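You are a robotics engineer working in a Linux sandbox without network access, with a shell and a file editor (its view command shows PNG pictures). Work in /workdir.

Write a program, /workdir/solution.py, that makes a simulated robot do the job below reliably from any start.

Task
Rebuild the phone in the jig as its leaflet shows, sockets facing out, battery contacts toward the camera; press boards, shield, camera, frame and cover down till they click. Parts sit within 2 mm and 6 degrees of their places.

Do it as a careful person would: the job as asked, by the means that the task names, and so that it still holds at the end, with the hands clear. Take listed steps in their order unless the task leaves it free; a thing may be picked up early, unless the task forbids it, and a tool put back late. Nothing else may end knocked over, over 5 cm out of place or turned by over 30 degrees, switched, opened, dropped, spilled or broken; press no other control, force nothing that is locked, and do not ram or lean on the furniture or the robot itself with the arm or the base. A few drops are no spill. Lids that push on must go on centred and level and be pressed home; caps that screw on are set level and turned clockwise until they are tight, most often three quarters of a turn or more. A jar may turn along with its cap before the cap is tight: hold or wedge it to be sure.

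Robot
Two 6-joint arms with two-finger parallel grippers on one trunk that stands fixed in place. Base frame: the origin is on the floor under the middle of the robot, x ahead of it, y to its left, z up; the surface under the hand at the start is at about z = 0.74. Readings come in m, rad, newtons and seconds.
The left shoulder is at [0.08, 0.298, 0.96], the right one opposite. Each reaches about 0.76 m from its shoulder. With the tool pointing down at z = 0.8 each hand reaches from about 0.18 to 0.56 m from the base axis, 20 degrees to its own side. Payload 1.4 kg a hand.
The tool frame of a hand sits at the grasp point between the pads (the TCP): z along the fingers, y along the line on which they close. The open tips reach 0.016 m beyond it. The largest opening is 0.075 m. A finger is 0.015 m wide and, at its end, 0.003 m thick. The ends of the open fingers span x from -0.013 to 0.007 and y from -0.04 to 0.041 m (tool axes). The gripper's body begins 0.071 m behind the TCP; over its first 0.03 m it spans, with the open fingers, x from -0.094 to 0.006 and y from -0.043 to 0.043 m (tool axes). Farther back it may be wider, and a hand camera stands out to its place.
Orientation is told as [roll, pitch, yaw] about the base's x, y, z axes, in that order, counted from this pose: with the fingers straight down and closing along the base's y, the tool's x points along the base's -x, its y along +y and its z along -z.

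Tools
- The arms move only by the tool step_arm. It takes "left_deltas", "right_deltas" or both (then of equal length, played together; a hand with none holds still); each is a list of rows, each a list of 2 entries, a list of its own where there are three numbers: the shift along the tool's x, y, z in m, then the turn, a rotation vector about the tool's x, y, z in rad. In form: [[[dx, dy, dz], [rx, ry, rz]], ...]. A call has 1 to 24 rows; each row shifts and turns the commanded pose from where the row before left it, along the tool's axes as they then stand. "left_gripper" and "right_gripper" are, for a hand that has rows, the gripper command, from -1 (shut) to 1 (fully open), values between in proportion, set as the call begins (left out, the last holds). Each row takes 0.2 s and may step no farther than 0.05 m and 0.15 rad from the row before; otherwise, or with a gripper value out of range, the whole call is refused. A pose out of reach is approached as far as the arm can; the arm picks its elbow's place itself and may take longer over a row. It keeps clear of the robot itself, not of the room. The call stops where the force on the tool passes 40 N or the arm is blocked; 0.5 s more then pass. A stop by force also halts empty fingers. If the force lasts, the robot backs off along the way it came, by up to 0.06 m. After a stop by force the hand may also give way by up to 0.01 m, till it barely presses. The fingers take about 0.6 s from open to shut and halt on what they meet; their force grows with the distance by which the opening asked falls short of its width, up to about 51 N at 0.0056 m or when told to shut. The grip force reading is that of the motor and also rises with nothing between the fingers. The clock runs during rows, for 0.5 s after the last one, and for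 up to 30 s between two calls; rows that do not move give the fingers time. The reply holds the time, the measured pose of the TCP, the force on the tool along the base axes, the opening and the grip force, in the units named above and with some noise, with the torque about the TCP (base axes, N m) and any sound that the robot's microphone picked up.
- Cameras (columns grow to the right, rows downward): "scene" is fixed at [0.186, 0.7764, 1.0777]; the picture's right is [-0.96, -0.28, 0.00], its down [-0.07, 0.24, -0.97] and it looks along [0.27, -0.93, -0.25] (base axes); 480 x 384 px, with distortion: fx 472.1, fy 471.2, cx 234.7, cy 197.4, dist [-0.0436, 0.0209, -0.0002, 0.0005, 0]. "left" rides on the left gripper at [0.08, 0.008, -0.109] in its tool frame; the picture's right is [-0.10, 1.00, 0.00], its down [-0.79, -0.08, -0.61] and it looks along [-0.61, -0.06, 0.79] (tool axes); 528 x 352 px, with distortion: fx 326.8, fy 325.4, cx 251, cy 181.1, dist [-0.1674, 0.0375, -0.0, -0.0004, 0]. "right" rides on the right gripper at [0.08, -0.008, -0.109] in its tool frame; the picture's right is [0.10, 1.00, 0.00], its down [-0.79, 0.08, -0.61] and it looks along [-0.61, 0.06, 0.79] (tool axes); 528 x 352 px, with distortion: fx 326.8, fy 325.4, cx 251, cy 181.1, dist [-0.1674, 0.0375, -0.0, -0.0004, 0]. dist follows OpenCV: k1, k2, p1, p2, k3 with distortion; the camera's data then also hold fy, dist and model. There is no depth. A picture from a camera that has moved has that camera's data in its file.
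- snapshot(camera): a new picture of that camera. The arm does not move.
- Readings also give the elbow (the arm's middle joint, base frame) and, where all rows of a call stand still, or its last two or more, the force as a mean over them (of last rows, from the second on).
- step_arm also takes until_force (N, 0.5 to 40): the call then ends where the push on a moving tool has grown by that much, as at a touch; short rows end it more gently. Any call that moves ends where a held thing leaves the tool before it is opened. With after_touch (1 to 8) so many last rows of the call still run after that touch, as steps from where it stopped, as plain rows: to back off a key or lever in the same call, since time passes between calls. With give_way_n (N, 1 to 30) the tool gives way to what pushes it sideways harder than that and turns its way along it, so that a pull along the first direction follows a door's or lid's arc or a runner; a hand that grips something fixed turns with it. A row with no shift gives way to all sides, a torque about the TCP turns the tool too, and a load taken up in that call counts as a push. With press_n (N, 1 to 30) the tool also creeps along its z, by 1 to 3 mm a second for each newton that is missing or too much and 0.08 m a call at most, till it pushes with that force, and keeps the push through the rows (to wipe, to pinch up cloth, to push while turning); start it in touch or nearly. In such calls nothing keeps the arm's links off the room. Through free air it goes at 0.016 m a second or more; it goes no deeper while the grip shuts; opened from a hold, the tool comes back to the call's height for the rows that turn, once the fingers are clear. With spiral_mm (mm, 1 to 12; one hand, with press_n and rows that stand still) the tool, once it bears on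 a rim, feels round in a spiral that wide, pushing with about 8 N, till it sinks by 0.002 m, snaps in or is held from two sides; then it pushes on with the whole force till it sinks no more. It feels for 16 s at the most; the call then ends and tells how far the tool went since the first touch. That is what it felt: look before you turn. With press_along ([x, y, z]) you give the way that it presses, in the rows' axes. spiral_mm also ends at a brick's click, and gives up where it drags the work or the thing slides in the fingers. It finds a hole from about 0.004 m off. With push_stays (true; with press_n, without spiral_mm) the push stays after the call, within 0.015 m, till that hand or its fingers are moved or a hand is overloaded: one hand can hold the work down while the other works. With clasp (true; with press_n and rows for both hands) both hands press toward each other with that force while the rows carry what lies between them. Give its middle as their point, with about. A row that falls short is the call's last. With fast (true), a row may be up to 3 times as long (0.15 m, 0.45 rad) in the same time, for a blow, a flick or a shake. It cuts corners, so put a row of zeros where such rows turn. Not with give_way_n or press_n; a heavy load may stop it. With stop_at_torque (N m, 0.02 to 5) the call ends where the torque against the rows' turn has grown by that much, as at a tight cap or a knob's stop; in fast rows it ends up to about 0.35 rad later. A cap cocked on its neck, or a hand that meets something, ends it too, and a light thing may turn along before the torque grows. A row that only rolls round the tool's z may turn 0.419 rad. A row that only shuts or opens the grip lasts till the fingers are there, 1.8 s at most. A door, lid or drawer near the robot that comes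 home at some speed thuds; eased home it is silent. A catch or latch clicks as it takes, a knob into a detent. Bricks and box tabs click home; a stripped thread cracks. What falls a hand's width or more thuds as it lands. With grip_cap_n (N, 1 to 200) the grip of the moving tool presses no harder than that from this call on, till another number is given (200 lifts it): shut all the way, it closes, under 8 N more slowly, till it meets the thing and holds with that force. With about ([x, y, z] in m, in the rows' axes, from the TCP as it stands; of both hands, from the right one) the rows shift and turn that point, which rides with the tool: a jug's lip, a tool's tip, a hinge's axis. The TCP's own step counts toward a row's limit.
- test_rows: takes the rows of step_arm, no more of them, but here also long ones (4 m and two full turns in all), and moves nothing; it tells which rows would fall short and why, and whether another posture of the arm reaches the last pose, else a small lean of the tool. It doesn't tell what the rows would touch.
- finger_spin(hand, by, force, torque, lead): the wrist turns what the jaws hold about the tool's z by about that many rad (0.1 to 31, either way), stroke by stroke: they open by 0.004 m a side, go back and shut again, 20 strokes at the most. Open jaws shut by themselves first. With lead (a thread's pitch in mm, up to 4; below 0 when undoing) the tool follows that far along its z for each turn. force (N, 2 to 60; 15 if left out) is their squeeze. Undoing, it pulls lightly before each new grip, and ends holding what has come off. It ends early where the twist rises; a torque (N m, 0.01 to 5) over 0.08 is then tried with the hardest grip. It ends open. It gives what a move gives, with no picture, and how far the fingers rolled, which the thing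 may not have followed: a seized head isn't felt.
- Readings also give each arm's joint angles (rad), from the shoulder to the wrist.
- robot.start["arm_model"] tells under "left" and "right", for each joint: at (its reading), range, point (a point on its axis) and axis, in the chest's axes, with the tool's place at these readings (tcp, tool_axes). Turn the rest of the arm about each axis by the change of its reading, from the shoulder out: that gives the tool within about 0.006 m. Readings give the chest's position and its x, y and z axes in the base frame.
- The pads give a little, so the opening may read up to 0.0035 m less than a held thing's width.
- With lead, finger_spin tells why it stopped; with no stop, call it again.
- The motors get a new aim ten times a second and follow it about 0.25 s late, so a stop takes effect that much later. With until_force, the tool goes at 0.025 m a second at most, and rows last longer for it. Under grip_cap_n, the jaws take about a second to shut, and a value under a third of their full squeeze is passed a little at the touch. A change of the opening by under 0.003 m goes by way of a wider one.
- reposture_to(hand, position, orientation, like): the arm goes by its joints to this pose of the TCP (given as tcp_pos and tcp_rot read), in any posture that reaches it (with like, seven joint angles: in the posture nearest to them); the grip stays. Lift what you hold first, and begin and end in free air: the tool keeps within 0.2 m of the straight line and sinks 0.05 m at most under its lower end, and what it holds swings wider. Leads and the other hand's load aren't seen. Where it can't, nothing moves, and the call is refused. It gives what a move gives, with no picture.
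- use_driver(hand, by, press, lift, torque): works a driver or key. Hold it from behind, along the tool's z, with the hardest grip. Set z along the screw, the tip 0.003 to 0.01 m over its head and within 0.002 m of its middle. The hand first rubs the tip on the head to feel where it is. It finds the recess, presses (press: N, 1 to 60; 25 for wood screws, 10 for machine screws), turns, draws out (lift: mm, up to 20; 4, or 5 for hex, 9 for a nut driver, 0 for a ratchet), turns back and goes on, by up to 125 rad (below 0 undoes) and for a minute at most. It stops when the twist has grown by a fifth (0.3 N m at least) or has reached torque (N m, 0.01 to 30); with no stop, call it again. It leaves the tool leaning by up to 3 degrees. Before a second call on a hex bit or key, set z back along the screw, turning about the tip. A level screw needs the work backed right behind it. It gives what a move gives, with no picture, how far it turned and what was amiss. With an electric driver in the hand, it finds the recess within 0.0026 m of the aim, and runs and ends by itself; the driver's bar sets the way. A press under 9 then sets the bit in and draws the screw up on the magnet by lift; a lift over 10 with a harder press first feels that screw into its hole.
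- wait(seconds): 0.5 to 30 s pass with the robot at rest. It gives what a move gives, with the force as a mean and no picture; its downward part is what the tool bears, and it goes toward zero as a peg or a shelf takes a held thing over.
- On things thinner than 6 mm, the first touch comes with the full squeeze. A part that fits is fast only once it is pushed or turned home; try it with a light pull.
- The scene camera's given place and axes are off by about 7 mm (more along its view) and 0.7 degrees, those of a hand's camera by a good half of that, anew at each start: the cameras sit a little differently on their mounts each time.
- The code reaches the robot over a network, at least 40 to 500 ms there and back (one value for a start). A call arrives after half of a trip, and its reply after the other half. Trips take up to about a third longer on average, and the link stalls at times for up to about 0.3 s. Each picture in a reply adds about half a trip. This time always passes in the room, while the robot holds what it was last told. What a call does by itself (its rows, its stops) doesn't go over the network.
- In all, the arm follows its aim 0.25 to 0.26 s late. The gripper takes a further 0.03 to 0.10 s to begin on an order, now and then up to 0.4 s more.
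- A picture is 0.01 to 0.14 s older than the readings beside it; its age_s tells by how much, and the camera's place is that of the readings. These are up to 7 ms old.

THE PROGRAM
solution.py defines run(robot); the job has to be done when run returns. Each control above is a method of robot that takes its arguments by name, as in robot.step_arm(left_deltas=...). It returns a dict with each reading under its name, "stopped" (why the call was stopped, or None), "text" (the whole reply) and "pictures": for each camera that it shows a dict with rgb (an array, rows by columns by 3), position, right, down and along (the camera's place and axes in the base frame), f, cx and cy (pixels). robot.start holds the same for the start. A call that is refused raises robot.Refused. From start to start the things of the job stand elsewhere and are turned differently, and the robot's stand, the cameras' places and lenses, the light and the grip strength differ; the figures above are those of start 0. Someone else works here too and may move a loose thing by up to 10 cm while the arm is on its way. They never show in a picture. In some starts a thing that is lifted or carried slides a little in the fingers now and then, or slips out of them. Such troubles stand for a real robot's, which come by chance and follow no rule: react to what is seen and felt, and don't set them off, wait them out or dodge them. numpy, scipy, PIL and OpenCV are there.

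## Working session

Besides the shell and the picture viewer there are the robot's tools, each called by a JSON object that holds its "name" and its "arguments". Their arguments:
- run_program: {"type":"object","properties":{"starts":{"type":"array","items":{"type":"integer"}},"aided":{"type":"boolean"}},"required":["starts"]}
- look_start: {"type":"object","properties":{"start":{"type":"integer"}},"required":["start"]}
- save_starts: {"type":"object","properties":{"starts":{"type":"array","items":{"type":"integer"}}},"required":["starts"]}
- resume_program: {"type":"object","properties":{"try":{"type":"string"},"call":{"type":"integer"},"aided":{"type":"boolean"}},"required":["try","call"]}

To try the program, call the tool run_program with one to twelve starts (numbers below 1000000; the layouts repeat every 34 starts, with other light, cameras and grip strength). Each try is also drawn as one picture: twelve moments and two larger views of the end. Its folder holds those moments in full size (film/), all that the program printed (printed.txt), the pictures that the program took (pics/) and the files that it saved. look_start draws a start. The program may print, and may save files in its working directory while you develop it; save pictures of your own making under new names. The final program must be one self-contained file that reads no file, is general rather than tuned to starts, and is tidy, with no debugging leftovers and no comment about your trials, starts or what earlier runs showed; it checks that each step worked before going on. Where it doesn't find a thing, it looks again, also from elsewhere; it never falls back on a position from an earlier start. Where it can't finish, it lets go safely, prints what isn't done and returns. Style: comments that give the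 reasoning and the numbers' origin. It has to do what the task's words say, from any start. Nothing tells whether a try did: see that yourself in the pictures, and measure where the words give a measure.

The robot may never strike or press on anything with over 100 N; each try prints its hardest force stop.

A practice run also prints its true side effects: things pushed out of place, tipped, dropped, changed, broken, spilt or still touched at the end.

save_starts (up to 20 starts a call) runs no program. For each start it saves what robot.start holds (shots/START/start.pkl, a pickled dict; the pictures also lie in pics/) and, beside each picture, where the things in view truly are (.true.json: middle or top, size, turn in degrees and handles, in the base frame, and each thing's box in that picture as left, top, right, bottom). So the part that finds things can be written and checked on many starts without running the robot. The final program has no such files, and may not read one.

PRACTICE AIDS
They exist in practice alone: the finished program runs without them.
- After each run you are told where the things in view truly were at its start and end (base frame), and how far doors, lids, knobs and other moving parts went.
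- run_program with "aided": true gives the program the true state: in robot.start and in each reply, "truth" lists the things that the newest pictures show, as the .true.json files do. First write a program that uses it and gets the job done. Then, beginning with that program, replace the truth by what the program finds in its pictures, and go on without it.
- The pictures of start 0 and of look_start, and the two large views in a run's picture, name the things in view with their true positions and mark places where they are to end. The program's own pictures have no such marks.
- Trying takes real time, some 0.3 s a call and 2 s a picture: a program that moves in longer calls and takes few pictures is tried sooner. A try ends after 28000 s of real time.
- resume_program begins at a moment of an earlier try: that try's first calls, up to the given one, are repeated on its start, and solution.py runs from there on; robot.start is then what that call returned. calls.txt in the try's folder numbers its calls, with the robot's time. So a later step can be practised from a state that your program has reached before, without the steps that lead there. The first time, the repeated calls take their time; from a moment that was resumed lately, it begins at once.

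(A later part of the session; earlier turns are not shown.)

```bash
cd /workdir; cat src/f_job.py
```

```text
# ---------------------------------------------------------------------------------------------
# The job.

class Grasp:
    """Which arm takes a part, and how: the hand's pose in the part's axes."""

    def __init__(self, arm, part, heading, tilt):
        self.arm, self.part, self.heading = arm, part, heading
        self.width = part.widths[heading // 90 % 2]
        # The tilted tips cover a triangle of the part's sides, about 2.5 mm high; its middle goes to the hold.
        slope = np.tan(np.radians(tilt))
        ahead = min(1.2, (2.5 / slope - 2.5 * slope) / 3)
        self.hand = pose(axes=tool_axes(90 + heading, tilt))
        self.tip = np.r_[part.hold, np.mean(part.tips)] - apply(pose(yaw=heading), [0, ahead, 0])
        self.hand[:3, 3] = self.tip - self.hand[:3, :3] @ TIP


def levelled(at):
    return pose(at[:3, 3], yaw=yaw_of(at))


class Job:
    SQUEEZE = 3.0       # mm by which the opening asked falls short of a part's width: about 25 N
    IN_JIG = spread((0.9, 0.9, 0.15), (0.2, 0.15, 0.6))     # the phone has 1.3 mm of play there
    FIRM = 3.5          # N upward at which something bears the hand; the joints' friction alone reads up to 2.5

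    def __init__(self, robot):
        self.bench = Bench(robot)
        self.jig, self.chassis = self.bench.jig, self.bench.chassis
        self.grasp = None       # the last one taken
        self.popped = 0         # how many parts have popped out and not clicked in again

    # Places

    def seat(self, part):
        """The shield goes on the logic board, the battery and the cover into and onto the frame, as these truly sit."""
        bearer = {"shield": "logic board", "battery": "frame", "cover": "frame"}.get(part.name)
        for other, at in self.bench.built.items():
            if other.name == bearer:
                return self.chassis.pose @ pose([*at[:2, 3], other.seat[2, 3]], yaw=yaw_of(at)) @ inverse(other.seat) @ part.seat
        return self.chassis.pose @ part.seat

    def offset(self, part):
        """A part's pose from its seat."""
        return inverse(self.seat(part)) @ (self.grasp.arm.camera(self.jig)[0] @ part.pose if part.carried else part.pose)

    def miss(self, part, goal):
        """The twist (mm and degrees) that the part's leading corner lacks of a pose given from the seat."""
        return DEGREES * twist_between(self.offset(part) @ part.corner, goal @ part.corner)

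    def tips_on(self, part):
        """Where the fingertips are on the held part."""
        return apply(inverse(part.pose) @ self.grasp.arm.fingers.pose, TIP)

    # Taking a part

    def plan(self, part, goals, site, headings):
        """The best grasp that reaches a part where it lies and at those goals, or None.

        An upright hand sees best and a bent elbow moves most finely. Past a tilt of 50 degrees
        the hand's camera would come down on the table.
        """
        options = []
        for arm, heading in itertools.product(self.bench.arms, headings):
            for tilt in range(20, 51, 5) if part.widths[heading // 90 % 2] else []:
                grasp, elbow = Grasp(arm, part, heading, tilt), 1.0
                for at, where in [(levelled(part.pose), part.site)] + [(goal, site) for goal in goals]:
                    tool = arm.tool_for(at @ grasp.hand, where)
                    if not arm.linkage.reaches(tool):
                        break
                    elbow = min(elbow, arm.linkage.solve(tool)[0][2])
                else:
                    options.append((tilt + abs(heading) / 10 + 40 * (1 - elbow), grasp))
        return min(options, key=lambda option: option[0])[1] if options else None

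    def fetch(self, part):
        """Takes a part so that it can go into the phone; failing that, first lays it down better turned."""
        seat = self.seat(part)
        headings = (0, -90, 90) if part.name == "battery" else (0,)
        grasp = self.plan(part, [seat, seat @ part.entry(0, 0)], self.jig, headings)
        if grasp:
            return self.pick(grasp)
        board, place = self.resting_place(part)
        for angle in sorted(range(-150, 151, 30), key=abs):
            goal = pose(place[:3, 3], yaw=yaw_of(seat) + angle)
            grasp = self.plan(part, [goal], board, (0, -90, 90, 180))
            if grasp:
                self.pick(grasp)
                return self.set_down(part, goal @ grasp.hand, board)
        raise Trouble(f"the {part.name} is out of reach")

    def resting_place(self, part):
        """A large part has its posts. A small one is safer on the free patch amid the white board."""
        board = next(board for board in self.bench.boards if part in board.layout)
        return board, board.base.pose @ (part.home if part.half.max() > 15 else pose((10, 20, 5.6)))

    def look_at(self, arm, part):
        """Looks at a part that is to be taken. If it is not where it was, it counts as lost."""
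        site = part.site
        for again in (False, True):
            view = self.bench.look(arm, site)
            if view.support(*site.things) < 0.42 and not again:
                self.bench.resight(arm, site)
                raise Trouble(f"the {site.base.name} was not where it had been")
            if view.support(part) > 0.35:
                return
        site.give_up(part)
        raise Trouble(f"the {part.name} is not where it was")

    def pick(self, grasp):
        bench, arm, part, site = self.bench, grasp.arm, grasp.part, grasp.part.site
        self.grasp = grasp
        bench.take_turn(arm)
        bench.acquaint(arm, site)
        # In the phone, and round the logic board's can, the fingers have only 2.5 mm a side.
        gap = grasp.width + (4.5 if part.hold[0] > 5 or site is self.jig and part.half.max() < 15 else 8)
        low, high = part.tips
        window = np.array([1, 1.1 if part.half.max() < 8 else 1.6, 0.35 * (high - low), 1.5, 0.6 if grasp.width > 30 else 1.2, 1.5])

        def target(height):
            return arm.tool_for(raised(levelled(part.pose) @ grasp.hand, height), site)

        def tips():
            return levelled(part.pose) @ pose(grasp.tip, yaw=grasp.heading)

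        def tips_within(margin):
            return (np.abs(apply(inverse(tips()) @ arm.hand(site), TIP)) < window[:3] * margin).all()

        arm.travel(target(45), gap)
        self.look_at(arm, part)
        arm.shift(target(13))
        arm.creep(target(7), tips(), (1.5, 2, 2, 2, 2, 2))
        self.look_at(arm, part)
        for _ in range(8):
            arm.creep(target(0), tips(), window)
            self.look_at(arm, part)
            if not tips_within([1.6, 1.3, 1.3]):
                continue
            arm.grip(grasp.width - self.SQUEEZE)
            # Closing may slide the part; in the phone it may also right it.
            part.spread = spread((1, 1, 0.5), (4, 4, 3)) if site is self.jig else spread((1, 1, 0.12), (1, 1, 2))
            bench.look(arm, site)
            if self.holds() and tips_within([2, 2, 1.6]):
                break
            arm.grip(gap)
            part.spread = part.spread + spread((1, 1, 0.1), (1, 1, 2))
        else:
            raise Trouble(f"no good hold of the {part.name}")
        site.give_up(part)
        part.pose, part.carried, arm.held = inverse(arm.camera(site)[0]) @ part.pose, True, part
        part.spread = part.spread + spread(0.15, 0.7)
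        arm.lift(35)

    def holds(self):
        """The pads give by about 1 mm on a part; on nothing the jaws come to the opening asked."""
        return -0.7 * self.SQUEEZE < self.grasp.arm.gap - self.grasp.width < 1.5

    def let_go(self, part, site):
        """A loose part is first relieved of the push. One that has clicked would be prised out again by that."""
        arm = self.grasp.arm
        if arm.pushing and not self.clicked(part):
            arm.relax()
        part.pose, arm.held = arm.camera(site)[0] @ part.pose, None
        part.spread = spread((1, 1, 0.7), (4, 4, 3))
        site.receive(part)
        arm.relax(self.grasp.width + (3.5 if part.half.max() < 15 else 6))
        arm.lift(35)

    def set_down(self, part, hand, board):
        """Lays the held part down, with the hand turned as in that pose."""
        arm, bench = self.grasp.arm, self.bench
        place = self.resting_place(part)[1]

        def target(height):
            at = hand @ inverse(arm.fingers.pose) @ part.pose
            lowest = min(apply(at, part.corners)[:, 2].min(), apply(hand, TIP)[2])
            return arm.tool_for(pose([*(place[:2, 3] - at[:2, 3]), place[2, 3] - lowest + height]) @ hand, board)

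        bench.acquaint(arm, board)
        arm.travel(target(45))
        bench.look(arm, board)
        arm.shift(target(13))
        for height in (6, 0.5):
            arm.creep(target(height), place, (1.5, 1.5, 1, 2, 2, 2))
            bench.look(arm, board)
        self.let_go(part, board)
        part.pose = pose([*part.pose[:2, 3], place[2, 3]], yaw=yaw_of(part.pose))
        part.spread = spread((2, 2, 0.1), (0.5, 0.5, 5))

    def lay_aside(self, part):
        board, place = self.resting_place(part)
        self.set_down(part, pose(place[:3, 3], yaw=yaw_of(self.seat(part))) @ self.grasp.hand, board)

    # Putting it in

    def jolt(self):
        """When touched, the phone may shift in the jig; it is never far from its middle."""
        chassis, base = self.chassis, self.jig.base.pose
        chassis.pose = base @ from_twist(0.85 * to_twist(inverse(base) @ chassis.pose))
        chassis.spread = 0.72 * chassis.spread + 0.28 * self.IN_JIG

    def look_in(self, arm):
        part = arm.held
        if arm.pushing:
            self.jolt()
        if arm.pushing and part:
            # What is pushed on may swivel between the pads.
            axis = (inverse(part.pose) @ arm.fingers.pose)[:3, 1]
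            swivel = np.radians(1.5) * np.r_[np.cross(self.tips_on(part), axis), axis]
            part.spread = part.spread + np.outer(swivel, swivel)
        view = self.bench.look(arm, self.jig)
        if part and not self.holds():
            raise Trouble(f"the {part.name} has left the fingers")
        return view

    def clicked(self, part):
        """Whether the part in work has snapped in. Which part a pop comes from is not to be heard, so pops are counted."""
        while self.bench.sounds:
            sound = self.bench.sounds.pop(0)
            if sound == "snap" and part.press and not part.clicked:
                part.clicked = True
            else:
                self.popped = max(0, self.popped + (sound == "pop") - (sound == "snap"))
        return part.clicked

    @staticmethod
    def window(part):
        """How closely a part is steered. The pockets leave 0.55 mm a side, but a wall guides what leads."""
        return np.r_[np.where(part.lead, 0.9, 0.6), 1.5, 1.2, np.minimum(1.5, np.degrees(0.4 / part.half))]

    def hover(self, arm, part, along):
        """Brings the leading corner to 3 mm over the rim. Gives False if the part has slid too far in the fingers."""
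        def target(height):
            return arm.tool_for(self.seat(part) @ part.entry(along, height) @ inverse(part.pose) @ arm.fingers.pose, self.jig)

        def well_held():
            slid = DEGREES * to_twist(inverse(part.pose) @ arm.fingers.pose @ inverse(self.grasp.hand))
            return (self.tips_on(part)[2] > part.tips[0] - 1 and np.abs(slid[3:]).max() < 12
                    and arm.linkage.reaches(pose([-12, 0, 0]) @ target(0)))

        self.bench.acquaint(arm, self.jig)
        if not well_held():
            return False
        arm.travel(target(45))
        self.look_in(arm)
        if not well_held():
            return False
        arm.shift(target(part.rim + 14))
        arm.creep(target(part.rim + 8), self.seat(part) @ part.corner, (1.5, 2, 2, 2, 2, 2))
        self.look_in(arm)
        for _ in range(5):
            if not well_held():
                return False
            arm.creep(target(part.rim + 3), self.seat(part) @ part.corner, self.window(part))
            self.look_in(arm)
            if self.clicked(part) or (np.abs(self.miss(part, part.entry(along, part.rim + 3))) < 1.4 * self.window(part)).all():
                return True
        raise Trouble(f"the {part.name} does not come to rest over its place")

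    def steer(self, arm, part, goal, steps, firm=FIRM):
        """Steers the held part toward a pose, but down only by about 1 mm a step, and only till something bears it."""
        arm.expect_touch()
        window = self.window(part) * [0.7, 0.7, 0.4, 0.7, 1, 1]
        for _ in range(steps):
            miss, borne = self.miss(part, goal), arm.force[2]
            # A reading below 0 tells that the joints' friction has to be turned round first, at about 0.3 N a mm.
            miss[2] = np.clip(miss[2], 1.5 * min(borne, 0) - 1.3, 0)
            if borne > firm:
                miss[2:5] = [borne > firm + 2, 0, 0]
            if self.clicked(part) or (np.abs(miss) < window).all():
                return
            arm.step(miss, self.seat(part) @ part.corner, window)

    def rub_home(self, arm, part):
        """Slides the landed part till its leading sides are at the wall and the others are clear of the rim."""
        for turns in range(6):
            if self.clicked(part):
                return
            self.look_in(arm)
            at = -self.miss(part, np.eye(4))[:3]
            along, across = (at[:2] * np.sign(part.way))[part.lead != 0], np.abs(at[:2])[part.lead == 0]
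            low = at[2] < part.rim - 0.6
            if (along > 2.5).any() or np.abs(at[:2]).max() > 6:
                break
            if (along > -0.2).all() and (across < 0.55 + 0.1 * turns).all() and (low or part.press and (turns > 1 or not part.rise)):
                return
            # What is not yet below the rim would pass over the wall, so it is only brought near the middle.
            self.steer(arm, part, part.entry(1.6 if low else -0.3, part.rim - 2), 6, self.FIRM + 0.4 * turns)
        raise Trouble(f"the {part.name} does not go in")

    def push(self, arm, sideways, down):
        arm.bear(self.chassis.pose[:3, :3] @ [*sideways, -down])

    def press_held(self, arm, part):
        """Presses while the fingers still keep the part from turning. A lid is first shut like a hinged one."""
        for slant, height in ((0.4, 0.3), (0, -0.3), (0, -1)) * int(part.lid):
            self.steer(arm, part, part.entry(1.3, height, slant), 6)
            if self.clicked(part):
                return
            self.look_in(arm)
        for force in (1.5, 3, 5, 8):
            if not self.clicked(part):
                self.push(arm, part.way, force)

    def insert(self, part):
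        # A lid starts well beyond the phone, where the round corners leave it room sideways.
        arm, along = self.grasp.arm, -3.5 if part.lid else -1.6
        if not self.hover(arm, part, along):
            return self.lay_aside(part)
        self.steer(arm, part, part.entry(along, part.rim - 2), 14)
        self.rub_home(arm, part)
        if part.press:
            self.press_held(arm, part)
        self.let_go(part, self.jig)
        self.inspect(arm, part)

    # Checking and mending

    def inspect(self, arm, part):
        """Measures a part in the phone from two sides; from one alone, farther and higher look alike."""
        self.jolt()
        self.jolt()
        part.pose, part.spread = self.seat(part), spread((1, 1, 0.7), (4, 4, 3))
        point, views = self.seat(part)[:3, 3], []
        inward = -35 if arm.side == "left" else 35
        for distance, heading in ((150, 0), (150, inward), (200, inward / 2), (200, -inward / 2)):
            if len(views) < 2 and self.bench.overlook(arm, point, distance + part.half[1], heading):
                view = self.bench.look(arm, self.jig)
                views += [view] * int(view.support(self.jig.base, self.chassis) > 0.42 and view.support(part) > 0.3)
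        if self.clicked(part) and not self.popped:
            return
        if not views:
            self.jig.give_up(part)
            raise Trouble(f"the {part.name} is not in its place")

        # With one side on the rim a part's top is off by only 2 or 3 px, so each way of lying is tried by itself.
        seat = inverse(self.chassis.pose) @ self.seat(part)
        merit, at, at_spread = self.bench.weigh(part, views, seat, spread((0.5, 0.5, 0.15), (1, 1, 2)))
        fits = [(merit + 3, at, at_spread),
                self.bench.weigh(part, views, inverse(self.chassis.pose) @ part.pose, spread(0.3, 1))]
        for angle in np.radians(range(0, 360, 45)):
            way = np.array([np.cos(angle), np.sin(angle), 0])
            slope = part.rim / (2 * np.hypot(*(way[:2] * part.half)))
            guess = seat @ pose(way + [0, 0, part.rim / 2], turn(slope * np.cross(way, [0, 0, 1])))
            fits.append(self.bench.weigh(part, views, guess, spread((0.7, 0.7, 0.2), (2, 2, 5))))
        _, at, part.spread = max(fits, key=lambda fit: fit[0])
        part.pose = self.chassis.pose @ at

    def within(self, part, shift, height):
        """The task allows 2 mm and 6 degrees; a quarter of that is left for the error of measuring."""
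        miss = DEGREES * to_twist(self.offset(part))
        lean = min(4, np.degrees(1.2 / part.half.max()) + 0.5) * height
        turned = abs(miss[5]) * (part.name != "buzzer")
        return np.hypot(*miss[:2]) < shift and miss[2] < height and np.hypot(*miss[3:5]) < lean and turned < 4.5 * height

    def touch(self, part):
        """Sets the shut fingertips on a part in the phone. Gives the arm."""
        at = self.chassis.pose @ self.bench.built[part] if part in self.bench.built else part.pose
        point = apply(at, part.press or (0, 0, part.height))
        for tilt, arm in itertools.product(range(20, 51, 5), self.bench.arms):
            hand = pose(axes=tool_axes(90 + yaw_of(self.chassis.pose), tilt))
            hand[:3, 3] = point - hand[:3, :3] @ TIP
            if arm.linkage.reaches(pose([15, 0, 0]) @ arm.tool_for(hand, self.jig)):
                break
        else:
            raise Trouble(f"the {part.name} is out of reach")
        self.bench.take_turn(arm)
        self.bench.acquaint(arm, self.jig)
        arm.travel(arm.tool_for(raised(hand, 45), self.jig), 0)
        self.look_in(arm)
        arm.shift(arm.tool_for(raised(hand, 13), self.jig))
        for height, window in ((6, 1.5), (2.5, 1), (0.6, 1)):
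            arm.creep(arm.tool_for(raised(hand, height), self.jig), pose(point), (window, window, window, 3, 3, 3))
            if height > 1:
                self.look_in(arm)
        return arm

    def nudge(self, part):
        """Rubs a part toward its seat with the fingertips, and presses it down."""
        arm, away = self.touch(part), self.offset(part)
        way = -(away[:2, 3] - part.height * away[:2, 2])
        way /= max(np.linalg.norm(way), 0.5)
        steps = [(0, 2.5), (1.5, 2.5), (2.5, 3), (3, 3.5), (0, 3)] + [(0, force) for force in (6, 9, 13) if part.press]
        for sideways, force in steps:
            if not self.clicked(part):
                self.push(arm, sideways * way, force)
        arm.lift(35)
        self.inspect(arm, part)

    def refasten(self, part):
        """After a pop, presses the parts that can be reached, the nearest first, till as many have clicked again."""
        fastened = [other for other in self.bench.built if other.press]
        lids = [other for other in fastened if other.lid]
        if lids:
            fastened = [other for other in fastened if other.seat[2, 3] + other.height > lids[-1].seat[2, 3] + lids[-1].height - 0.1]
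        for other in sorted(fastened, key=lambda other: np.linalg.norm(other.seat[:2, 3] - part.seat[:2, 3])):
            if self.popped:
                arm, before = self.touch(other), self.popped
                for force in (3, 5, 8, 11):
                    if self.popped == before:
                        self.push(arm, (0, 0), force)
                        self.clicked(other)
                arm.lift(35)

    def recover(self, part):
        """Gets the hands clear after a step has failed. A part that has left the fingers counts as lost."""
        for arm in self.bench.arms:
            if arm.held and not self.holds():
                part.pose, part.carried, arm.held = arm.camera(self.jig)[0] @ part.pose, False, None
            if arm.held and self.clicked(part):
                self.let_go(part, self.jig)
            elif arm.tool[2, 3] < CRUISE - 20:
                arm.lift(35)

    def done(self, part):
        """A part clicks only in its place, so a click counts for more than a measurement."""
        if part.press:
            return self.clicked(part) and self.within(part, 3, 2.5)
        return self.within(part, 1.5, 1)

    def install(self, part):
        """Works on a part till it is seen in its place, and has clicked if it is to."""
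        nudged = failed = False
        for _ in range(14):
            try:
                if failed:
                    failed = False
                    self.recover(part)
                elif part in self.bench.built:
                    return self.refasten(part)
                elif part.carried:
                    nudged = False
                    self.insert(part)
                elif part.site is None:
                    self.bench.search(part, part.pose[:3, 3])
                elif part.site is not self.jig:
                    self.fetch(part)
                elif self.done(part):
                    self.jig.give_up(part)
                    self.bench.built[part] = inverse(self.chassis.pose) @ part.pose
                    self.bench.rebuild()
                elif part.clicked and self.popped:
                    part.clicked, self.popped = False, self.popped - 1
                elif self.within(part, 3, 3.5) and not part.clicked and not nudged:
                    nudged = True
                    self.nudge(part)
                else:
                    self.fetch(part)
            except Trouble as trouble:
                print(trouble)
                failed = True
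        raise Trouble(f"the {part.name} does not get into its place")

    def withdraw(self):
        """Lays down what is still held, and takes both hands away."""
        for arm in self.bench.arms:
            try:
                if arm.held:
                    self.lay_aside(arm.held)
                self.bench.park(arm)
            except Trouble as trouble:
                print(trouble)


def run(robot):
    job = Job(robot)
    try:
        job.bench.survey()
        for part in job.bench.parts:
            job.install(part)
    except Trouble as trouble:
        print(trouble)
    job.withdraw()
    missing = [part.name for part in job.bench.parts if part not in job.bench.built]
    print("Not in the phone: " + ", ".join(missing) if missing else "The phone is rebuilt.")
```

```bash
cd /workdir; cat src/d_arm.py src/a_geometry.py
```

```text
# ---------------------------------------------------------------------------------------------
# Moving. "Tool" is the TCP as it is read, "hand" is where the fingers truly are.

TABLE = 740.0
CRUISE = 825.0          # height of the TCP between places: 45 mm under the tips is left above the finished phone
DOWN = np.diag([-1.0, 1.0, -1.0])
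# Between the tips' corners on the camera's side, the lowest ones when tilted. They touch 1.4 mm beyond their visible end.
TIP = np.array([6.5, 0.0, 17.4])


class Trouble(Exception):
    """A step did not work; it may work from a new look."""


def tool_axes(heading, tilt):
    """Fingers that close level and lean from straight down toward that heading (degrees)."""
    return turn([0, 0, np.radians(heading)]) @ turn([0, -np.radians(tilt), 0]) @ DOWN


def line(start, end, step=40.0):
    """Poses from start to end, within the 50 mm and 0.15 rad that a row may take."""
    twist = twist_between(start, end)
    count = int(max(1, np.ceil(np.linalg.norm(twist[:3]) / step), np.ceil(np.linalg.norm(twist[3:]) / 0.13)))
    return [moved(start, twist * (i + 1) / count) for i in range(count)]


class Linkage:
    """An arm's joints, as robot.start tells them."""

    def __init__(self, start, side):
        model = start["arm_model"][side]
        chest = pose(1000 * np.array(start["chest position"]), np.array(start["chest axes"]).T)
        self.used = [i for i, (low, high) in enumerate(model["range"]) if high > low]
        self.rest, self.range = np.array(model["at"])[self.used], np.array(model["range"])[self.used]
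        self.points = apply(chest, 1000 * np.array(model["point"])[self.used])
        axes = np.array(model["axis"])[self.used] @ chest[:3, :3].T
        self.axes = axes / np.linalg.norm(axes, axis=1, keepdims=True)
        self.tool = chest @ pose(1000 * np.array(model["tcp"]), Rotation.from_matrix(np.array(model["tool_axes"]).T).as_matrix())

    def forward(self, joints):
        """The tool's pose, and its twist for each joint's turn."""
        chain, points, axes = np.eye(4), [], []
        for point, axis, angle in zip(self.points, self.axes, joints - self.rest):
            points.append(apply(chain, point))
            axes.append(chain[:3, :3] @ axis)
            rotation = turn(axis * angle)
            chain = chain @ pose(point - rotation @ point, rotation)
        tool = chain @ self.tool
        return tool, np.vstack([np.cross(axes, tool[:3, 3] - np.array(points)).T, np.transpose(axes)])

    def solve(self, tool, joints=None):
        """The joints that come nearest to that pose, and by how much they miss it (mm, with 200 mm to a rad)."""
        joints, weights = self.rest if joints is None else joints, np.repeat([1, 200], 3)
        for _ in range(25):
            reached, jacobian = self.forward(joints)
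            miss, jacobian = weights * twist_between(reached, tool), weights[:, None] * jacobian
            if np.linalg.norm(miss) < 0.05:
                break
            step = np.linalg.solve(jacobian.T @ jacobian + 10 * np.eye(6), jacobian.T @ miss)
            joints = np.clip(joints + step / max(1, np.abs(step).max() / 0.4), *self.range.T)
        return joints, np.linalg.norm(miss)

    def reaches(self, tool):
        """With room for the command to lead the tool. With its elbow bent by under 0.7 rad the arm does not keep still."""
        joints, miss = self.solve(tool)
        return miss < 0.3 and joints[2] > 0.75 and (np.abs(joints[:, None] - self.range) > 0.06).all()


class ReadingError:
    """The twist about the TCP that takes the camera from where it is read to where it is.

    It is a Gaussian process over the pictures so far. Its parts: offsets of the joints (the stated
    2 to 6 degrees), the camera's mount, a sag that changes smoothly with posture, a drift from
    picture to picture, the links' bending while the hand pushes (0.4 mm a newton), and the error in
    the first fix of the site that is looked at.
    """

    JOINTS, MOUNT, SITE = 0.028, spread(4, 0.4), spread((12, 12, 0.3), (0.05, 0.05, 2))
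    SAG, NEAR_SAG, DRIFT, BENDING = spread(2.5, 0.4), spread(0.5, 0.1), spread(0.4, 0.06), spread(0.8, 0.2)

    def __init__(self, linkage, mount):
        self.linkage, self.mount = linkage, mount
        self.samples, self.errors, self.noises = [], [], []
        self.inverse_kernel, self.kernel = np.zeros((0, 0)), np.zeros((0, 0))

    def sample(self, joints, site, age, pushing):
        tool, jacobian = self.linkage.forward(joints)
        pivot = pose(-tool[:3, 3])
        return dict(joints=joints, time=len(self.samples) - 1 + age, fix=site.fix, pushing=pushing,
                    arm=np.hstack([self.JOINTS * jacobian, adjoint(pivot @ tool @ self.mount) @ np.sqrt(self.MOUNT)]),
                    site=adjoint(pivot @ site.base.pose) @ np.sqrt(self.SITE))

    def covariance(self, a, b):
        apart = np.sum((a["joints"] - b["joints"]) ** 2)
        return (a["arm"] @ b["arm"].T + (a["fix"] is b["fix"]) * a["site"] @ b["site"].T
                + self.SAG * np.exp(-apart / (2 * 0.7 ** 2)) + self.NEAR_SAG * np.exp(-apart / (2 * 0.15 ** 2))
                + self.DRIFT * 0.5 ** abs(a["time"] - b["time"])
                + self.BENDING * a["pushing"] * b["pushing"] * 0.8 ** abs(a["time"] - b["time"]))

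    def with_samples(self, sample):
        return np.hstack([np.zeros((6, 0))] + [self.covariance(sample, other) for other in self.samples])

    def learn(self, joints, site, error, noise, pushing=False):
        sample = self.sample(joints, site, 1, pushing)
        cross = self.with_samples(sample)
        self.kernel = np.block([[self.kernel, cross.T], [cross, self.covariance(sample, sample) + noise]])
        self.inverse_kernel = np.linalg.inv(self.kernel)
        self.samples.append(sample)
        self.errors.extend(error)

    def predict(self, joints, site, age=0, pushing=False):
        """The error and its spread; age counts the pictures since the last one."""
        sample = self.sample(joints, site, age, pushing)
        cross = self.with_samples(sample)
        gain = cross @ self.inverse_kernel
        return gain @ np.array(self.errors), self.covariance(sample, sample) - gain @ cross.T


class Arm:
    STIFFNESS = 1000 * np.array([80, 80, 80, 12, 10, 10])       # N mm a rad, from the force read at known leads
    PLAY = 0.0055       # rad by which the first joint's motor turns before the arm follows; no weight takes that up

    def __init__(self, robot, side, sounds):
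        self.robot, self.side, self.sounds = robot, side, sounds
        self.linkage = Linkage(robot.start, side)
        self.slack, self.swing = 0.0, self.linkage.rest[0]
        self.read(robot.start)
        self.command, self.held = self.tool, None
        self.sag, self.load = None, np.zeros(3)         # while in touch: the command's lead before, and the push since
        picture = Picture(robot.start["pictures"][side])
        self.mount = inverse(self.tool) @ picture.pose
        self.error = ReadingError(self.linkage, self.mount)

        # The fingers' place before the camera is found from their own edges, as that of a carried thing.
        self.fingers = Thing("fingers", fingers_shape(self.gap))
        self.fingers.pose, self.fingers.carried = inverse(self.mount) @ pose([0, 0, -2]), True
        self.fingers.spread = spread((4, 3, 5), 0.4)
        view = best_view(picture, picture.pose, self.tool[:3, 3], spread(0, 0), [self.fingers], good=0.7)
        self.fingers.pose, self.fingers.spread = view.pose_of(self.fingers), view.spread_of(self.fingers)

    def read(self, reply):
        side = self.side
        axes = Rotation.from_euler("xyz", reply[side + "_tcp_rot"]).as_matrix() @ DOWN
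        tool = pose(1000 * np.array(reply[side + "_tcp_pos"]), axes)
        # The joints' own readings are rounded to 0.5 mm at the tips; the tool's is finer.
        self.joints = self.linkage.solve(tool, np.array(reply[side + "_joint angles"])[self.linkage.used])[0]
        self.slack = np.clip(self.slack + self.swing - self.joints[0], -self.PLAY / 2, self.PLAY / 2)
        self.swing = self.joints[0]
        self.tool = moved(tool, self.slack * self.linkage.forward(self.joints)[1][:, 0])
        self.gap, self.force = 1000 * reply[side + "_finger_gap"], np.array(reply[side + "_force"])
        self.listen(reply)

    def listen(self, reply):
        for heard in re.findall("heard: (.*)", reply.get("text", "")):
            self.sounds.extend(re.findall("[a-z]+", heard))

    def picture(self):
        # Shut on nothing, the pads give way by about 1 mm each while the gap reads 0.
        self.fingers.reshape(fingers_shape(self.gap if self.gap > 0.2 else -2))
        reply = self.robot.snapshot(camera=self.side)
        self.listen(reply)
        return Picture(reply["pictures"][self.side])

    @property
    def pushing(self):
        return self.sag is not None

    def camera(self, site, age=0):
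        """Where the camera truly is, and the spread of that about the TCP."""
        error, error_spread = self.error.predict(self.joints, site, age, self.pushing)
        return moved(self.tool, error) @ self.mount, error_spread

    def hand(self, site):
        return self.camera(site)[0] @ self.fingers.pose

    def tool_for(self, hand, site):
        """The reading at which the hand will truly have that pose."""
        true_tool = tool = hand @ inverse(self.mount @ self.fingers.pose)
        joints = None
        for _ in range(2):
            joints = self.linkage.solve(tool, joints)[0]
            tool = moved(true_tool, -self.error.predict(joints, site)[0])
        return tool

    def command_turned(self, change):
        joints = self.linkage.solve(self.command, self.joints)[0]
        return self.linkage.forward(joints + change)[0] @ inverse(self.linkage.forward(joints)[0]) @ self.command

    def move(self, poses, gap=None):
        """Commands those poses in turn. After a stop the command is the reading."""
        options = {} if gap is None else {self.side + "_gripper": float(np.clip(gap / 37.5 - 1, -1, 1))}
        for first in range(0, len(poses), 24):
            rows, before = [], self.command
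            for target in poses[first:first + 24]:
                twist, self.command = to_twist(inverse(self.command) @ target), target
                rows.append([(twist[:3] / 1000).tolist(), twist[3:].tolist()])
            try:
                reply = self.robot.step_arm(**{self.side + "_deltas": rows}, **options)
            except self.robot.Refused as refusal:
                self.command = before
                raise Trouble(refusal) from None
            self.read(reply)
            if reply["stopped"]:
                self.command, self.sag, self.load = self.tool, None, np.zeros(3)
                raise Trouble(reply["stopped"])

    def grip(self, gap):
        self.move([self.command] * 2, gap)

    def travel(self, tool, gap=None):
        """Straight up to the cruising height, then by the joints to a place at or above it."""
        start = raised(self.command, max(0, CRUISE - self.command[2, 3]))
        tool = raised(tool, max(0, CRUISE - tool[2, 3]))
        first, last = self.linkage.solve(start, self.joints)[0], self.linkage.solve(tool)[0]
        poses = line(self.command, start, 15)
        count = int(np.ceil(np.abs(last - first).max() / 0.085))
        for share in np.linspace(0, 1, count + 1)[1:]:
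            between = self.linkage.forward(first + share * (last - first))[0]
            poses += line(poses[-1], raised(between, max(0, CRUISE - between[2, 3])), 45)
        self.move(poses, gap)

    def shift(self, tool, step=8):
        """Moves the command by what the reading lacks of that pose, so that the sag stays allowed for."""
        self.move(line(self.command, moved(self.command, twist_between(self.tool, tool)), step))

    def step(self, miss, frame, window):
        """Adds most of a missing twist (mm and degrees, in that frame) to the command.

        The joints stick and then jump by 1 to 3 mm at the tips, so they are turned as little as will
        do. The window tells how much each entry of the twist matters.
        """
        slopes = adjoint(inverse(frame) @ pose(self.tool[:3, 3])) @ self.linkage.forward(self.joints)[1]
        slopes *= (DEGREES / window)[:, None]
        change = np.linalg.solve(slopes.T @ slopes + np.diag(0.03 * (slopes ** 2).sum(0)), slopes.T @ (miss / window))
        self.move(line(self.command, self.command_turned(0.8 * change), 5))

    def creep(self, tool, frame, window):
        """Steps toward a reading till it is missed by less than the window, or till something is heard."""
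        heard = len(self.sounds)
        for _ in range(10):
            miss = DEGREES * to_twist(inverse(frame) @ tool @ inverse(self.tool) @ frame)
            if (np.abs(miss) < window).all() or len(self.sounds) > heard:
                return
            self.step(miss, frame, np.array(window))

    def expect_touch(self):
        if not self.pushing:
            self.sag = twist_between(self.tool, self.command)

    def bear(self, force):
        """Has the fingertips push with that much more force (N) than before the first call.

        Merely lowering the command would bend the soft wrist and let the tips slide off. So each
        joint's command leads by its share of the torque, divided by its stiffness.
        """
        self.expect_touch()
        tool, jacobian = self.linkage.forward(self.joints)
        change, self.load = force - self.load, np.array(force, float)
        torque = jacobian.T @ np.r_[change, np.cross(tool[:3, :3] @ TIP, change)]
        target = self.command_turned(torque / self.STIFFNESS)
        self.move(line(self.command, target, 6) + [target])

    def relax(self, gap=None):
        """Ends a push: the command leads the reading as it did in free air."""
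        target = moved(self.tool, self.sag) if self.pushing else self.command
        self.sag, self.load = None, np.zeros(3)
        self.move(line(self.command, target, 15) + [target], gap)

    def lift(self, height):
        """Rises from among the parts. The shoulder has the most friction; it goes first, or the tips would swing out."""
        if self.pushing:
            self.relax()
        first = self.command_turned([0, -0.03, 0, 0, 0, 0])
        self.move([first] + line(first, raised(self.command, height + 10), 10))

import copy
import itertools
import re

import cv2
import numpy as np
from scipy.linalg import block_diag
from scipy.ndimage import gaussian_filter1d
from scipy.spatial import ConvexHull
from scipy.spatial.transform import Rotation


# ---------------------------------------------------------------------------------------------
# Poses are 4 x 4 matrices in mm. A twist is a small shift (mm) followed by a turn (rad), and a
# spread is the covariance of such a twist.

DEGREES = np.repeat([1, 180 / np.pi], 3)        # shows a twist in mm and degrees


def turn(vector):
    return cv2.Rodrigues(np.array(vector, float))[0]


def pose(position=(0, 0, 0), axes=None, yaw=0.0):
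    matrix = np.eye(4)
    matrix[:3, :3] = turn([0, 0, np.radians(yaw)]) if axes is None else axes
    matrix[:3, 3] = position
    return matrix


def inverse(matrix):
    return np.linalg.inv(matrix)


def apply(matrix, points):
    return np.asarray(points, float) @ matrix[:3, :3].T + matrix[:3, 3]


def from_twist(twist):
    return pose(twist[:3], turn(twist[3:]))


def to_twist(matrix):
    return np.r_[matrix[:3, 3], Rotation.from_matrix(matrix[:3, :3]).as_rotvec()]


def twist_between(start, end):
    """The shift and the turn from one pose to another, both along the room's axes."""
    return to_twist(pose(end[:3, 3] - start[:3, 3], end[:3, :3] @ start[:3, :3].T))


def moved(start, twist):
    return pose(start[:3, 3] + twist[:3], turn(twist[3:]) @ start[:3, :3])


def raised(start, height):
    return pose([0, 0, height]) @ start


def adjoint(matrix):
    """Carries a twist from the axes of a pose into those that the pose is given in."""
    axes = matrix[:3, :3]
    return np.block([[axes, np.cross(matrix[:3, 3], axes, axisb=0, axisc=0)], [np.zeros((3, 3)), axes]])


def spread(shift, degrees):
    """A spread from standard deviations along and about the three axes."""
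    return np.diag(np.r_[np.broadcast_to(shift, 3), np.radians(np.broadcast_to(degrees, 3))] ** 2)


def root(covariance):
    values, vectors = np.linalg.eigh(covariance)
    return vectors * np.sqrt(np.maximum(values, 0))


def yaw_of(matrix):
    return np.degrees(np.arctan2(matrix[1, 0], matrix[0, 0]))


def lean_of(matrix):
    return np.degrees(np.arccos(np.clip(matrix[2, 2], -1, 1)))
```

```bash
cd /workdir; cat src/e_bench.py
```

```text
# ---------------------------------------------------------------------------------------------
# The bench: what stands where.

REACH = (250, 775, -525, 525)       # the stretch of the table in which the arms can work


class Part(Thing):
    """A part of the phone, and how it is handled.

    home:   where it lies on its board
    seat:   where it belongs, on the chassis
    hold:   x and y of the middle of what the fingers take it by
    widths: its width there along x and along y; None where the fingers have no room
    tips:   the least and the most height of the fingertips over its underside
    rim:    the height, over its seat, of the wall that it goes into or over
    lead:   x and y (-1 to 1) of the edge or corner that goes in first and is then slid up to the wall
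    rise:   how much higher the opposite side is meanwhile
    press:  where it is pressed till it clicks; None if it only lies in its pocket
    """

    def __init__(self, name, solids, home, seat, widths, tips, rim, lead=(0, 0), rise=0.0, hold=(0, 0), press=None):
        super().__init__(name, solids)
        self.home, self.seat, self.widths, self.tips = home, pose(seat), widths, tips
        self.rim, self.lead, self.rise, self.hold, self.press = rim, np.array(lead, float), rise, hold, press
        self.half = np.abs(self.corners[:, :2]).max(0)
        self.corner = pose([*(self.lead * self.half), 0])
        # A lid goes over the phone, so its far wall is drawn back against that.
        self.lid = self.half[1] > 50
        self.way = -self.lead if self.lid else self.lead
        self.site, self.clicked = None, False

    def entry(self, along, height, slant=1.0):
        """Its pose as it goes in, from its seat: so far along its way, so high, and with that share of the rise."""
        x, y = self.lead * slant * self.rise / (2 * self.half)
        return pose([*(along * self.way), height]) @ self.corner @ pose(axes=turn([-y, x, 0])) @ inverse(self.corner)


class Site:
    """The jig or a board, standing level on the mat, with the things that go with it."""

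    def __init__(self, base, foot, layout):
        self.base, self.foot, self.layout = base, foot, layout
        self.parts = list(layout)
        self.fix = None

    @property
    def things(self):
        return [self.base] + self.parts

    def receive(self, part):
        part.site, part.carried = self, False
        self.parts.append(part)

    def give_up(self, part):
        part.site = None
        self.parts.remove(part)


def make_parts():
    """In the leaflet's order. Loose parts lead with their outer corner, which leans the fingers away from their neighbours."""
    return [
        Part("logic board", logic_shape(), pose((-46, 39.5, 14)), (0, 9, 4), (15.8, 13.9), (0.5, 2.3), 0.4,
             hold=(13, 14.6), press=(0, 14.6, 1)),
        Part("shield", shield_shape(), pose((34, 56, 12)), (-11, 23.6, 5), (20.3, 16.3), (0.1, 1.6), 1.6, press=(0, 0, 2.7)),
        Part("camera", camera_shape(), pose((-8, -14, 14)), (0, 45.95, 3.1), (11.8, 11.8), (1.6, 3.2), 1.5,
             (0, 1), 1.0, press=(0, 0, 7.2)),
        Part("buzzer", buzzer_shape(), pose((40, -14, 14)), (17.05, 46.45, 3.1), (10.7, 10.7), (1, 2.6), 1.5, (0.7, 0.7), 2.0),
        Part("earphone socket", earphone_shape(), pose((-56, -14, 14)), (-17.55, 46.4, 3.1), (8.8, 13.8), (1.2, 3), 1.5, (-1, 1), 1.5),
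        Part("port board", port_shape(), pose((-42, -60, 14)), (-10.5, -48, 3.1), (8.6, 12), (1.1, 2.6), 1.5,
             (0, 1), 1.0, (0.5, 0), (0.5, 0, 4.3)),
        Part("speaker", speaker_shape(), pose((22, -60, 14)), (14.1, -48, 3.1), (16.8, 12.1), (1.2, 2.9), 1.5, (1, 1), 1.6),
        Part("frame", frame_shape(), pose((-46, 27, 11)), (0, 0, 2), (59.1, None), (-0.5, 1.5), 2.4,
             (0, 1), 12, (0, -28), (0, 14, 7.45)),
        Part("battery", battery_shape(), pose((0, -76, 14), yaw=90), (-4.65, -15.5, 3.1), (39.4, 45.6), (2.2, 3.8), 6.35, (1, 1), 2.0),
        Part("cover", cover_shape(), pose((46, 25, 12)), (0, 0, 6.4), (58.8, None), (0.3, 1.9), 3.1, (0, 1), 12, (0, -28), (0, 0, 4.3)),
    ]


class Bench:
    AT_REST = spread((0.7, 0.7, 0.05), (0.1, 0.1, 1.5))     # a part on its post, or the chassis in the jig
    WANDER = spread((0.15, 0.15, 0.01), (0.02, 0.02, 0.2))  # added for each picture, as their errors are alike
    NUDGED = spread((4, 4, 0.5), (1, 1, 8))
    SLID = spread(2.5, 5)
    WANDER_IN_HAND = spread(0.08, 0.05)

    def __init__(self, robot):
        self.sounds = []
        self.arms = [Arm(robot, side, self.sounds) for side in ("left", "right")]
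        self.built = {}         # the parts in the phone, with their poses on the chassis
        self.parts = make_parts()
        self.chassis = Thing("chassis", chassis_shape())
        self.jig = Site(Thing("jig", jig_shape()), TABLE + 24, {self.chassis: np.eye(4)})
        self.boards = [Site(Thing("white board", white_board_shape()), TABLE, {part: part.home for part in self.parts[:7]}),
                       Site(Thing("grey board", grey_board_shape()), TABLE, {part: part.home for part in self.parts[7:]})]
        self.sites = [self.jig] + self.boards
        for site in self.sites:
            for thing in site.parts:
                thing.site = site

    def rebuild(self):
        """What is in the phone moves with the chassis, so it is seen as one thing with it."""
        self.chassis.reshape(chassis_shape() + [solid.placed(at) for part, at in self.built.items() for solid in part.solids])

    def park(self, arm):
        side = 1 if arm.side == "left" else -1
        tool = pose([230, 340 * side, 1000], tool_axes(0, 0))
        if np.linalg.norm(arm.tool[:3, 3] - tool[:3, 3]) > 60:
            arm.travel(tool)

    def take_turn(self, arm):
        for other in self.arms:
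            if other is not arm:
                self.park(other)

    def overlook(self, arm, point, distance=270, heading=0):
        """Takes the camera to where it has that point in the part of its picture that the fingers leave free."""
        self.take_turn(arm)
        ray = np.array([0, -0.25, 1]) / np.hypot(0.25, 1)
        for tilt in range(0, 46, 5):
            tool = pose(axes=tool_axes(heading, tilt))
            camera = tool @ arm.mount
            sight = camera[:3, :3] @ ray
            tool[:3, 3] = point - camera[:3, 3] - sight * max(distance, (point[2] - camera[2, 3] - CRUISE) / sight[2])
            if arm.linkage.reaches(tool):
                arm.travel(tool, None if arm.held else 75)
                return True
        return False

    def seek(self, arm, site, picture):
        """Looks for a site all over a picture; gives the view that fits, or None."""
        camera = picture.pose
        hiding = [thing for thing in (arm.fingers, arm.held) if thing]
        known = site.fix is not None
        offsets = {thing: inverse(site.base.pose) @ thing.pose if known else site.layout[thing] for thing in site.parts}
        offsets[site.base] = np.eye(4)
        solids = [solid.placed(offsets[thing]) for thing in site.things for solid in thing.solids]

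        def matches(limits, yaws, count):
            plan = Plan(picture, camera, [(thing, thing.pose) for thing in hiding], limits, TABLE + 12, 3.5)
            return plan.matches(solids, site.foot, yaws, 175, count=count)

        places = matches(REACH, range(0, 360, 10), 4)
        if known:
            places += matches(span(150, 150, *site.base.pose[:2, 3]), yaw_of(site.base.pose) + np.array([-8, 0, 8]), 1)
        best = None
        for at in places:
            copies = [copy.copy(thing) for thing in site.things]
            for thing, twin in zip(site.things, copies):
                twin.pose, twin.spread = at @ offsets[thing], self.AT_REST * (thing is not site.base)
            # The match has fixed the direction to the site. Its distance and slant are as poor as the readings.
            ray, camera_spread = at[:3, 3] - camera[:3, 3], spread(4, (2.5, 2.5, 4))
            camera_spread[:3, :3] += 0.04 ** 2 * np.outer(ray, ray)
            view = best_view(picture, camera, at[:3, 3], camera_spread, copies, hiding, restarts=1)
            if best is None or view.merit > best.merit:
                best = view
        if best is None or best.merit < 100 or best.support(*best.traced) < 0.55:
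            return None
        return best

    def sight(self, arm, site, picture):
        """Finds a site anew, and fixes its pose if it had none or has been moved."""
        view = self.seek(arm, site, picture)
        if view is None:
            return False
        seen_from = inverse(view.poses[0]) @ view.camera
        if site.fix is not None:
            camera, camera_spread = arm.camera(site, 1)
            miss = twist_between(camera @ inverse(arm.mount), site.base.pose @ seen_from @ inverse(arm.mount))
            if miss @ np.linalg.solve(camera_spread + spread(2, 0.5), miss) > 30:
                site.fix = None
        if site.fix is None:
            site.fix, site.base.pose = object(), view.poses[0]
            believed = arm.camera(site, 1)[0] @ inverse(seen_from)
            site.base.pose = pose([*believed[:2, 3], site.foot], yaw=yaw_of(believed))
        for thing, twin, at in zip(site.parts, view.traced[1:], view.poses[1:]):
            thing.pose, thing.spread = site.base.pose @ inverse(view.poses[0]) @ at, self.AT_REST
        true_tool = site.base.pose @ seen_from @ inverse(arm.mount)
        arm.error.learn(arm.joints, site, twist_between(arm.tool, true_tool), spread(1.5, 0.4))
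        return True

    def survey(self):
        """Sweeps the mat within reach, each arm its own half, till the jig and both boards are found."""
        left, right = self.arms
        for arm, x, y in [(left, 520, 150), (right, 540, -150), (left, 580, 0), (right, 520, -300), (left, 500, 300),
                          (right, 620, 30), (left, 420, 100), (right, 420, -100), (left, 650, 200), (right, 650, -200)]:
            if all(site.fix for site in self.sites):
                return
            if self.overlook(arm, np.array([x, y, TABLE]), 360):
                picture = arm.picture()
                for site in self.sites:
                    if site.fix is None:
                        self.sight(arm, site, picture)
        missing = [site.base.name for site in self.sites if site.fix is None]
        if missing:
            raise Trouble("not found: " + ", ".join(missing))

    def acquaint(self, arm, site):
        """An arm that has not seen a site yet is off by too much for the edges alone."""
        if not any(sample["fix"] is site.fix for sample in arm.error.samples):
            self.resight(arm, site)

    def resight(self, arm, site):
        for distance, heading in ((290, 0), (380, 0), (320, 30), (320, -30)):
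            if self.overlook(arm, site.base.pose[:3, 3], distance, heading) and self.sight(arm, site, arm.picture()):
                return
        raise Trouble(f"the {site.base.name} is not to be seen")

    def look(self, arm, site):
        """Takes a picture and brings the camera's pose and those of the things in it up to date."""
        picture = arm.picture()
        carried = [thing for thing in (arm.fingers, arm.held) if thing]
        for thing in site.parts:
            thing.spread = thing.spread + self.WANDER
        for thing in carried:
            thing.spread = thing.spread + self.WANDER_IN_HAND
        camera, camera_spread = arm.camera(site, 1)
        unsure = np.trace(camera_spread[:3, :3]) > 3 ** 2
        view = best_view(picture, camera, arm.tool[:3, 3], 2 * camera_spread, site.things + carried, good=0.55, restarts=5 * unsure)
        doubtful = [thing for thing, count in zip(view.traced, view.sought)
                    if isinstance(thing, Part) and count > 10 and view.support(thing) < 0.3]
        for thing in doubtful:
            before, thing.spread = thing.spread, self.SLID if thing.carried else self.NUDGED
            second = best_view(picture, view.camera, arm.tool[:3, 3], 2 * camera_spread, view.traced, good=1, restarts=2)
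            if second.support(thing) > max(0.4, view.support(thing) + 0.1):
                view = second
            else:
                thing.spread = before
        if view.support(*site.things) > 0.42:
            arm.error.learn(arm.joints, site, twist_between(arm.tool, view.camera @ inverse(arm.mount)), 0.5 * view.spread_of(),
                            arm.pushing)
            for thing in site.parts + carried:
                if view.support(thing) > 0.35:
                    thing.pose, thing.spread = view.pose_of(thing), view.spread_of(thing)
        return view

    def weigh(self, part, views, guess, guess_spread):
        """Fits a part in the phone to several views, from a guess of its pose on the chassis. Gives merit, pose and spread."""
        merit = 0
        for view in views:
            others = [copy.copy(thing) for thing in view.traced]
            for twin, at in zip(others, view.poses):
                twin.pose = at
            twin, chassis = others.pop(view.traced.index(part)), view.pose_of(self.chassis)
            twin.pose, twin.spread = chassis @ guess, guess_spread
            fit = View(view.picture, view.camera, chassis[:3, 3], spread(0, 0), [twin], others)
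            merit, guess, guess_spread = merit + fit.merit, inverse(chassis) @ fit.poses[0], fit.spread_of(twin) + self.WANDER
        return merit, guess, guess_spread

    def nearest_site(self, point):
        return min(self.sites, key=lambda site: np.linalg.norm(site.base.pose[:2, 3] - point[:2]))

    def spot(self, arm, part, view):
        """Seeks a part all over a picture, lying on whatever is there. Gives the view that fits, or None."""
        picture, camera = view.picture, view.camera
        others = [thing for site in self.sites for thing in site.things if thing is not part]
        placed = [(thing, inverse(camera) @ thing.pose) for thing in others]
        cell = max(0.7, part.half.max() / 16)
        plan = Plan(picture, camera, [(arm.fingers, arm.fingers.pose)], span(170, 170, *(camera @ [0, 0, 230, 1])[:2]),
                    TABLE + 6 + part.height, cell)
        best = None
        for ground in (MAT_COLOUR, (165, 165, 162), (70, 72, 75)):
            for at in plan.matches(part.solids, TABLE + 6, range(0, 360, 15), 120, ground, 5):
                # It rests on the first thing that lies behind it in the picture, or else on the mat.
                ray = raised(at, part.height / 2)[:3, 3] - camera[:3, 3]
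                inward = ray @ camera[:3, :3]
                foot = max(TABLE, camera[2, 3] + ray[2] * cast(inward[None, :2] / inward[2], placed)[0][0] / inward[2])
                twin = copy.copy(part)
                twin.pose = pose(camera[:3, 3] + ray * (foot + part.height / 2 - camera[2, 3]) / ray[2] - [0, 0, part.height / 2], at[:3, :3])
                twin.spread = spread((2, 2, 1), (3, 3, 8))
                fit = View(picture, camera, at[:3, 3], spread(0, 0), [twin], others + [arm.fingers])
                if fit.support(twin) > 0.55 and (best is None or fit.merit > best.merit):
                    best = fit
        return best

    def search(self, part, point):
        """Looks for a part round the point where it was last, from ever farther around."""
        for x, y in [(0, 0), (0, 0), (-70, 0), (0, 90), (0, -90), (70, 0), (-80, 130), (-80, -130), (60, 170), (60, -170), (-170, 0)]:
            target = np.array([point[0] + x, point[1] + y, TABLE + 6])
            site = self.nearest_site(target)
            for arm in sorted(self.arms, key=lambda arm: np.linalg.norm(arm.linkage.points[0] - target)):
                self.acquaint(arm, site)
                if self.overlook(arm, target, 230):
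                    fit = self.spot(arm, part, self.look(arm, site))
                    if fit is not None:
                        part.pose, part.spread = fit.poses[0], fit.spread_of(fit.traced[0]) + self.AT_REST
                        site.receive(part)
                        return
                    break
        raise Trouble(f"the {part.name} is not to be found")
```

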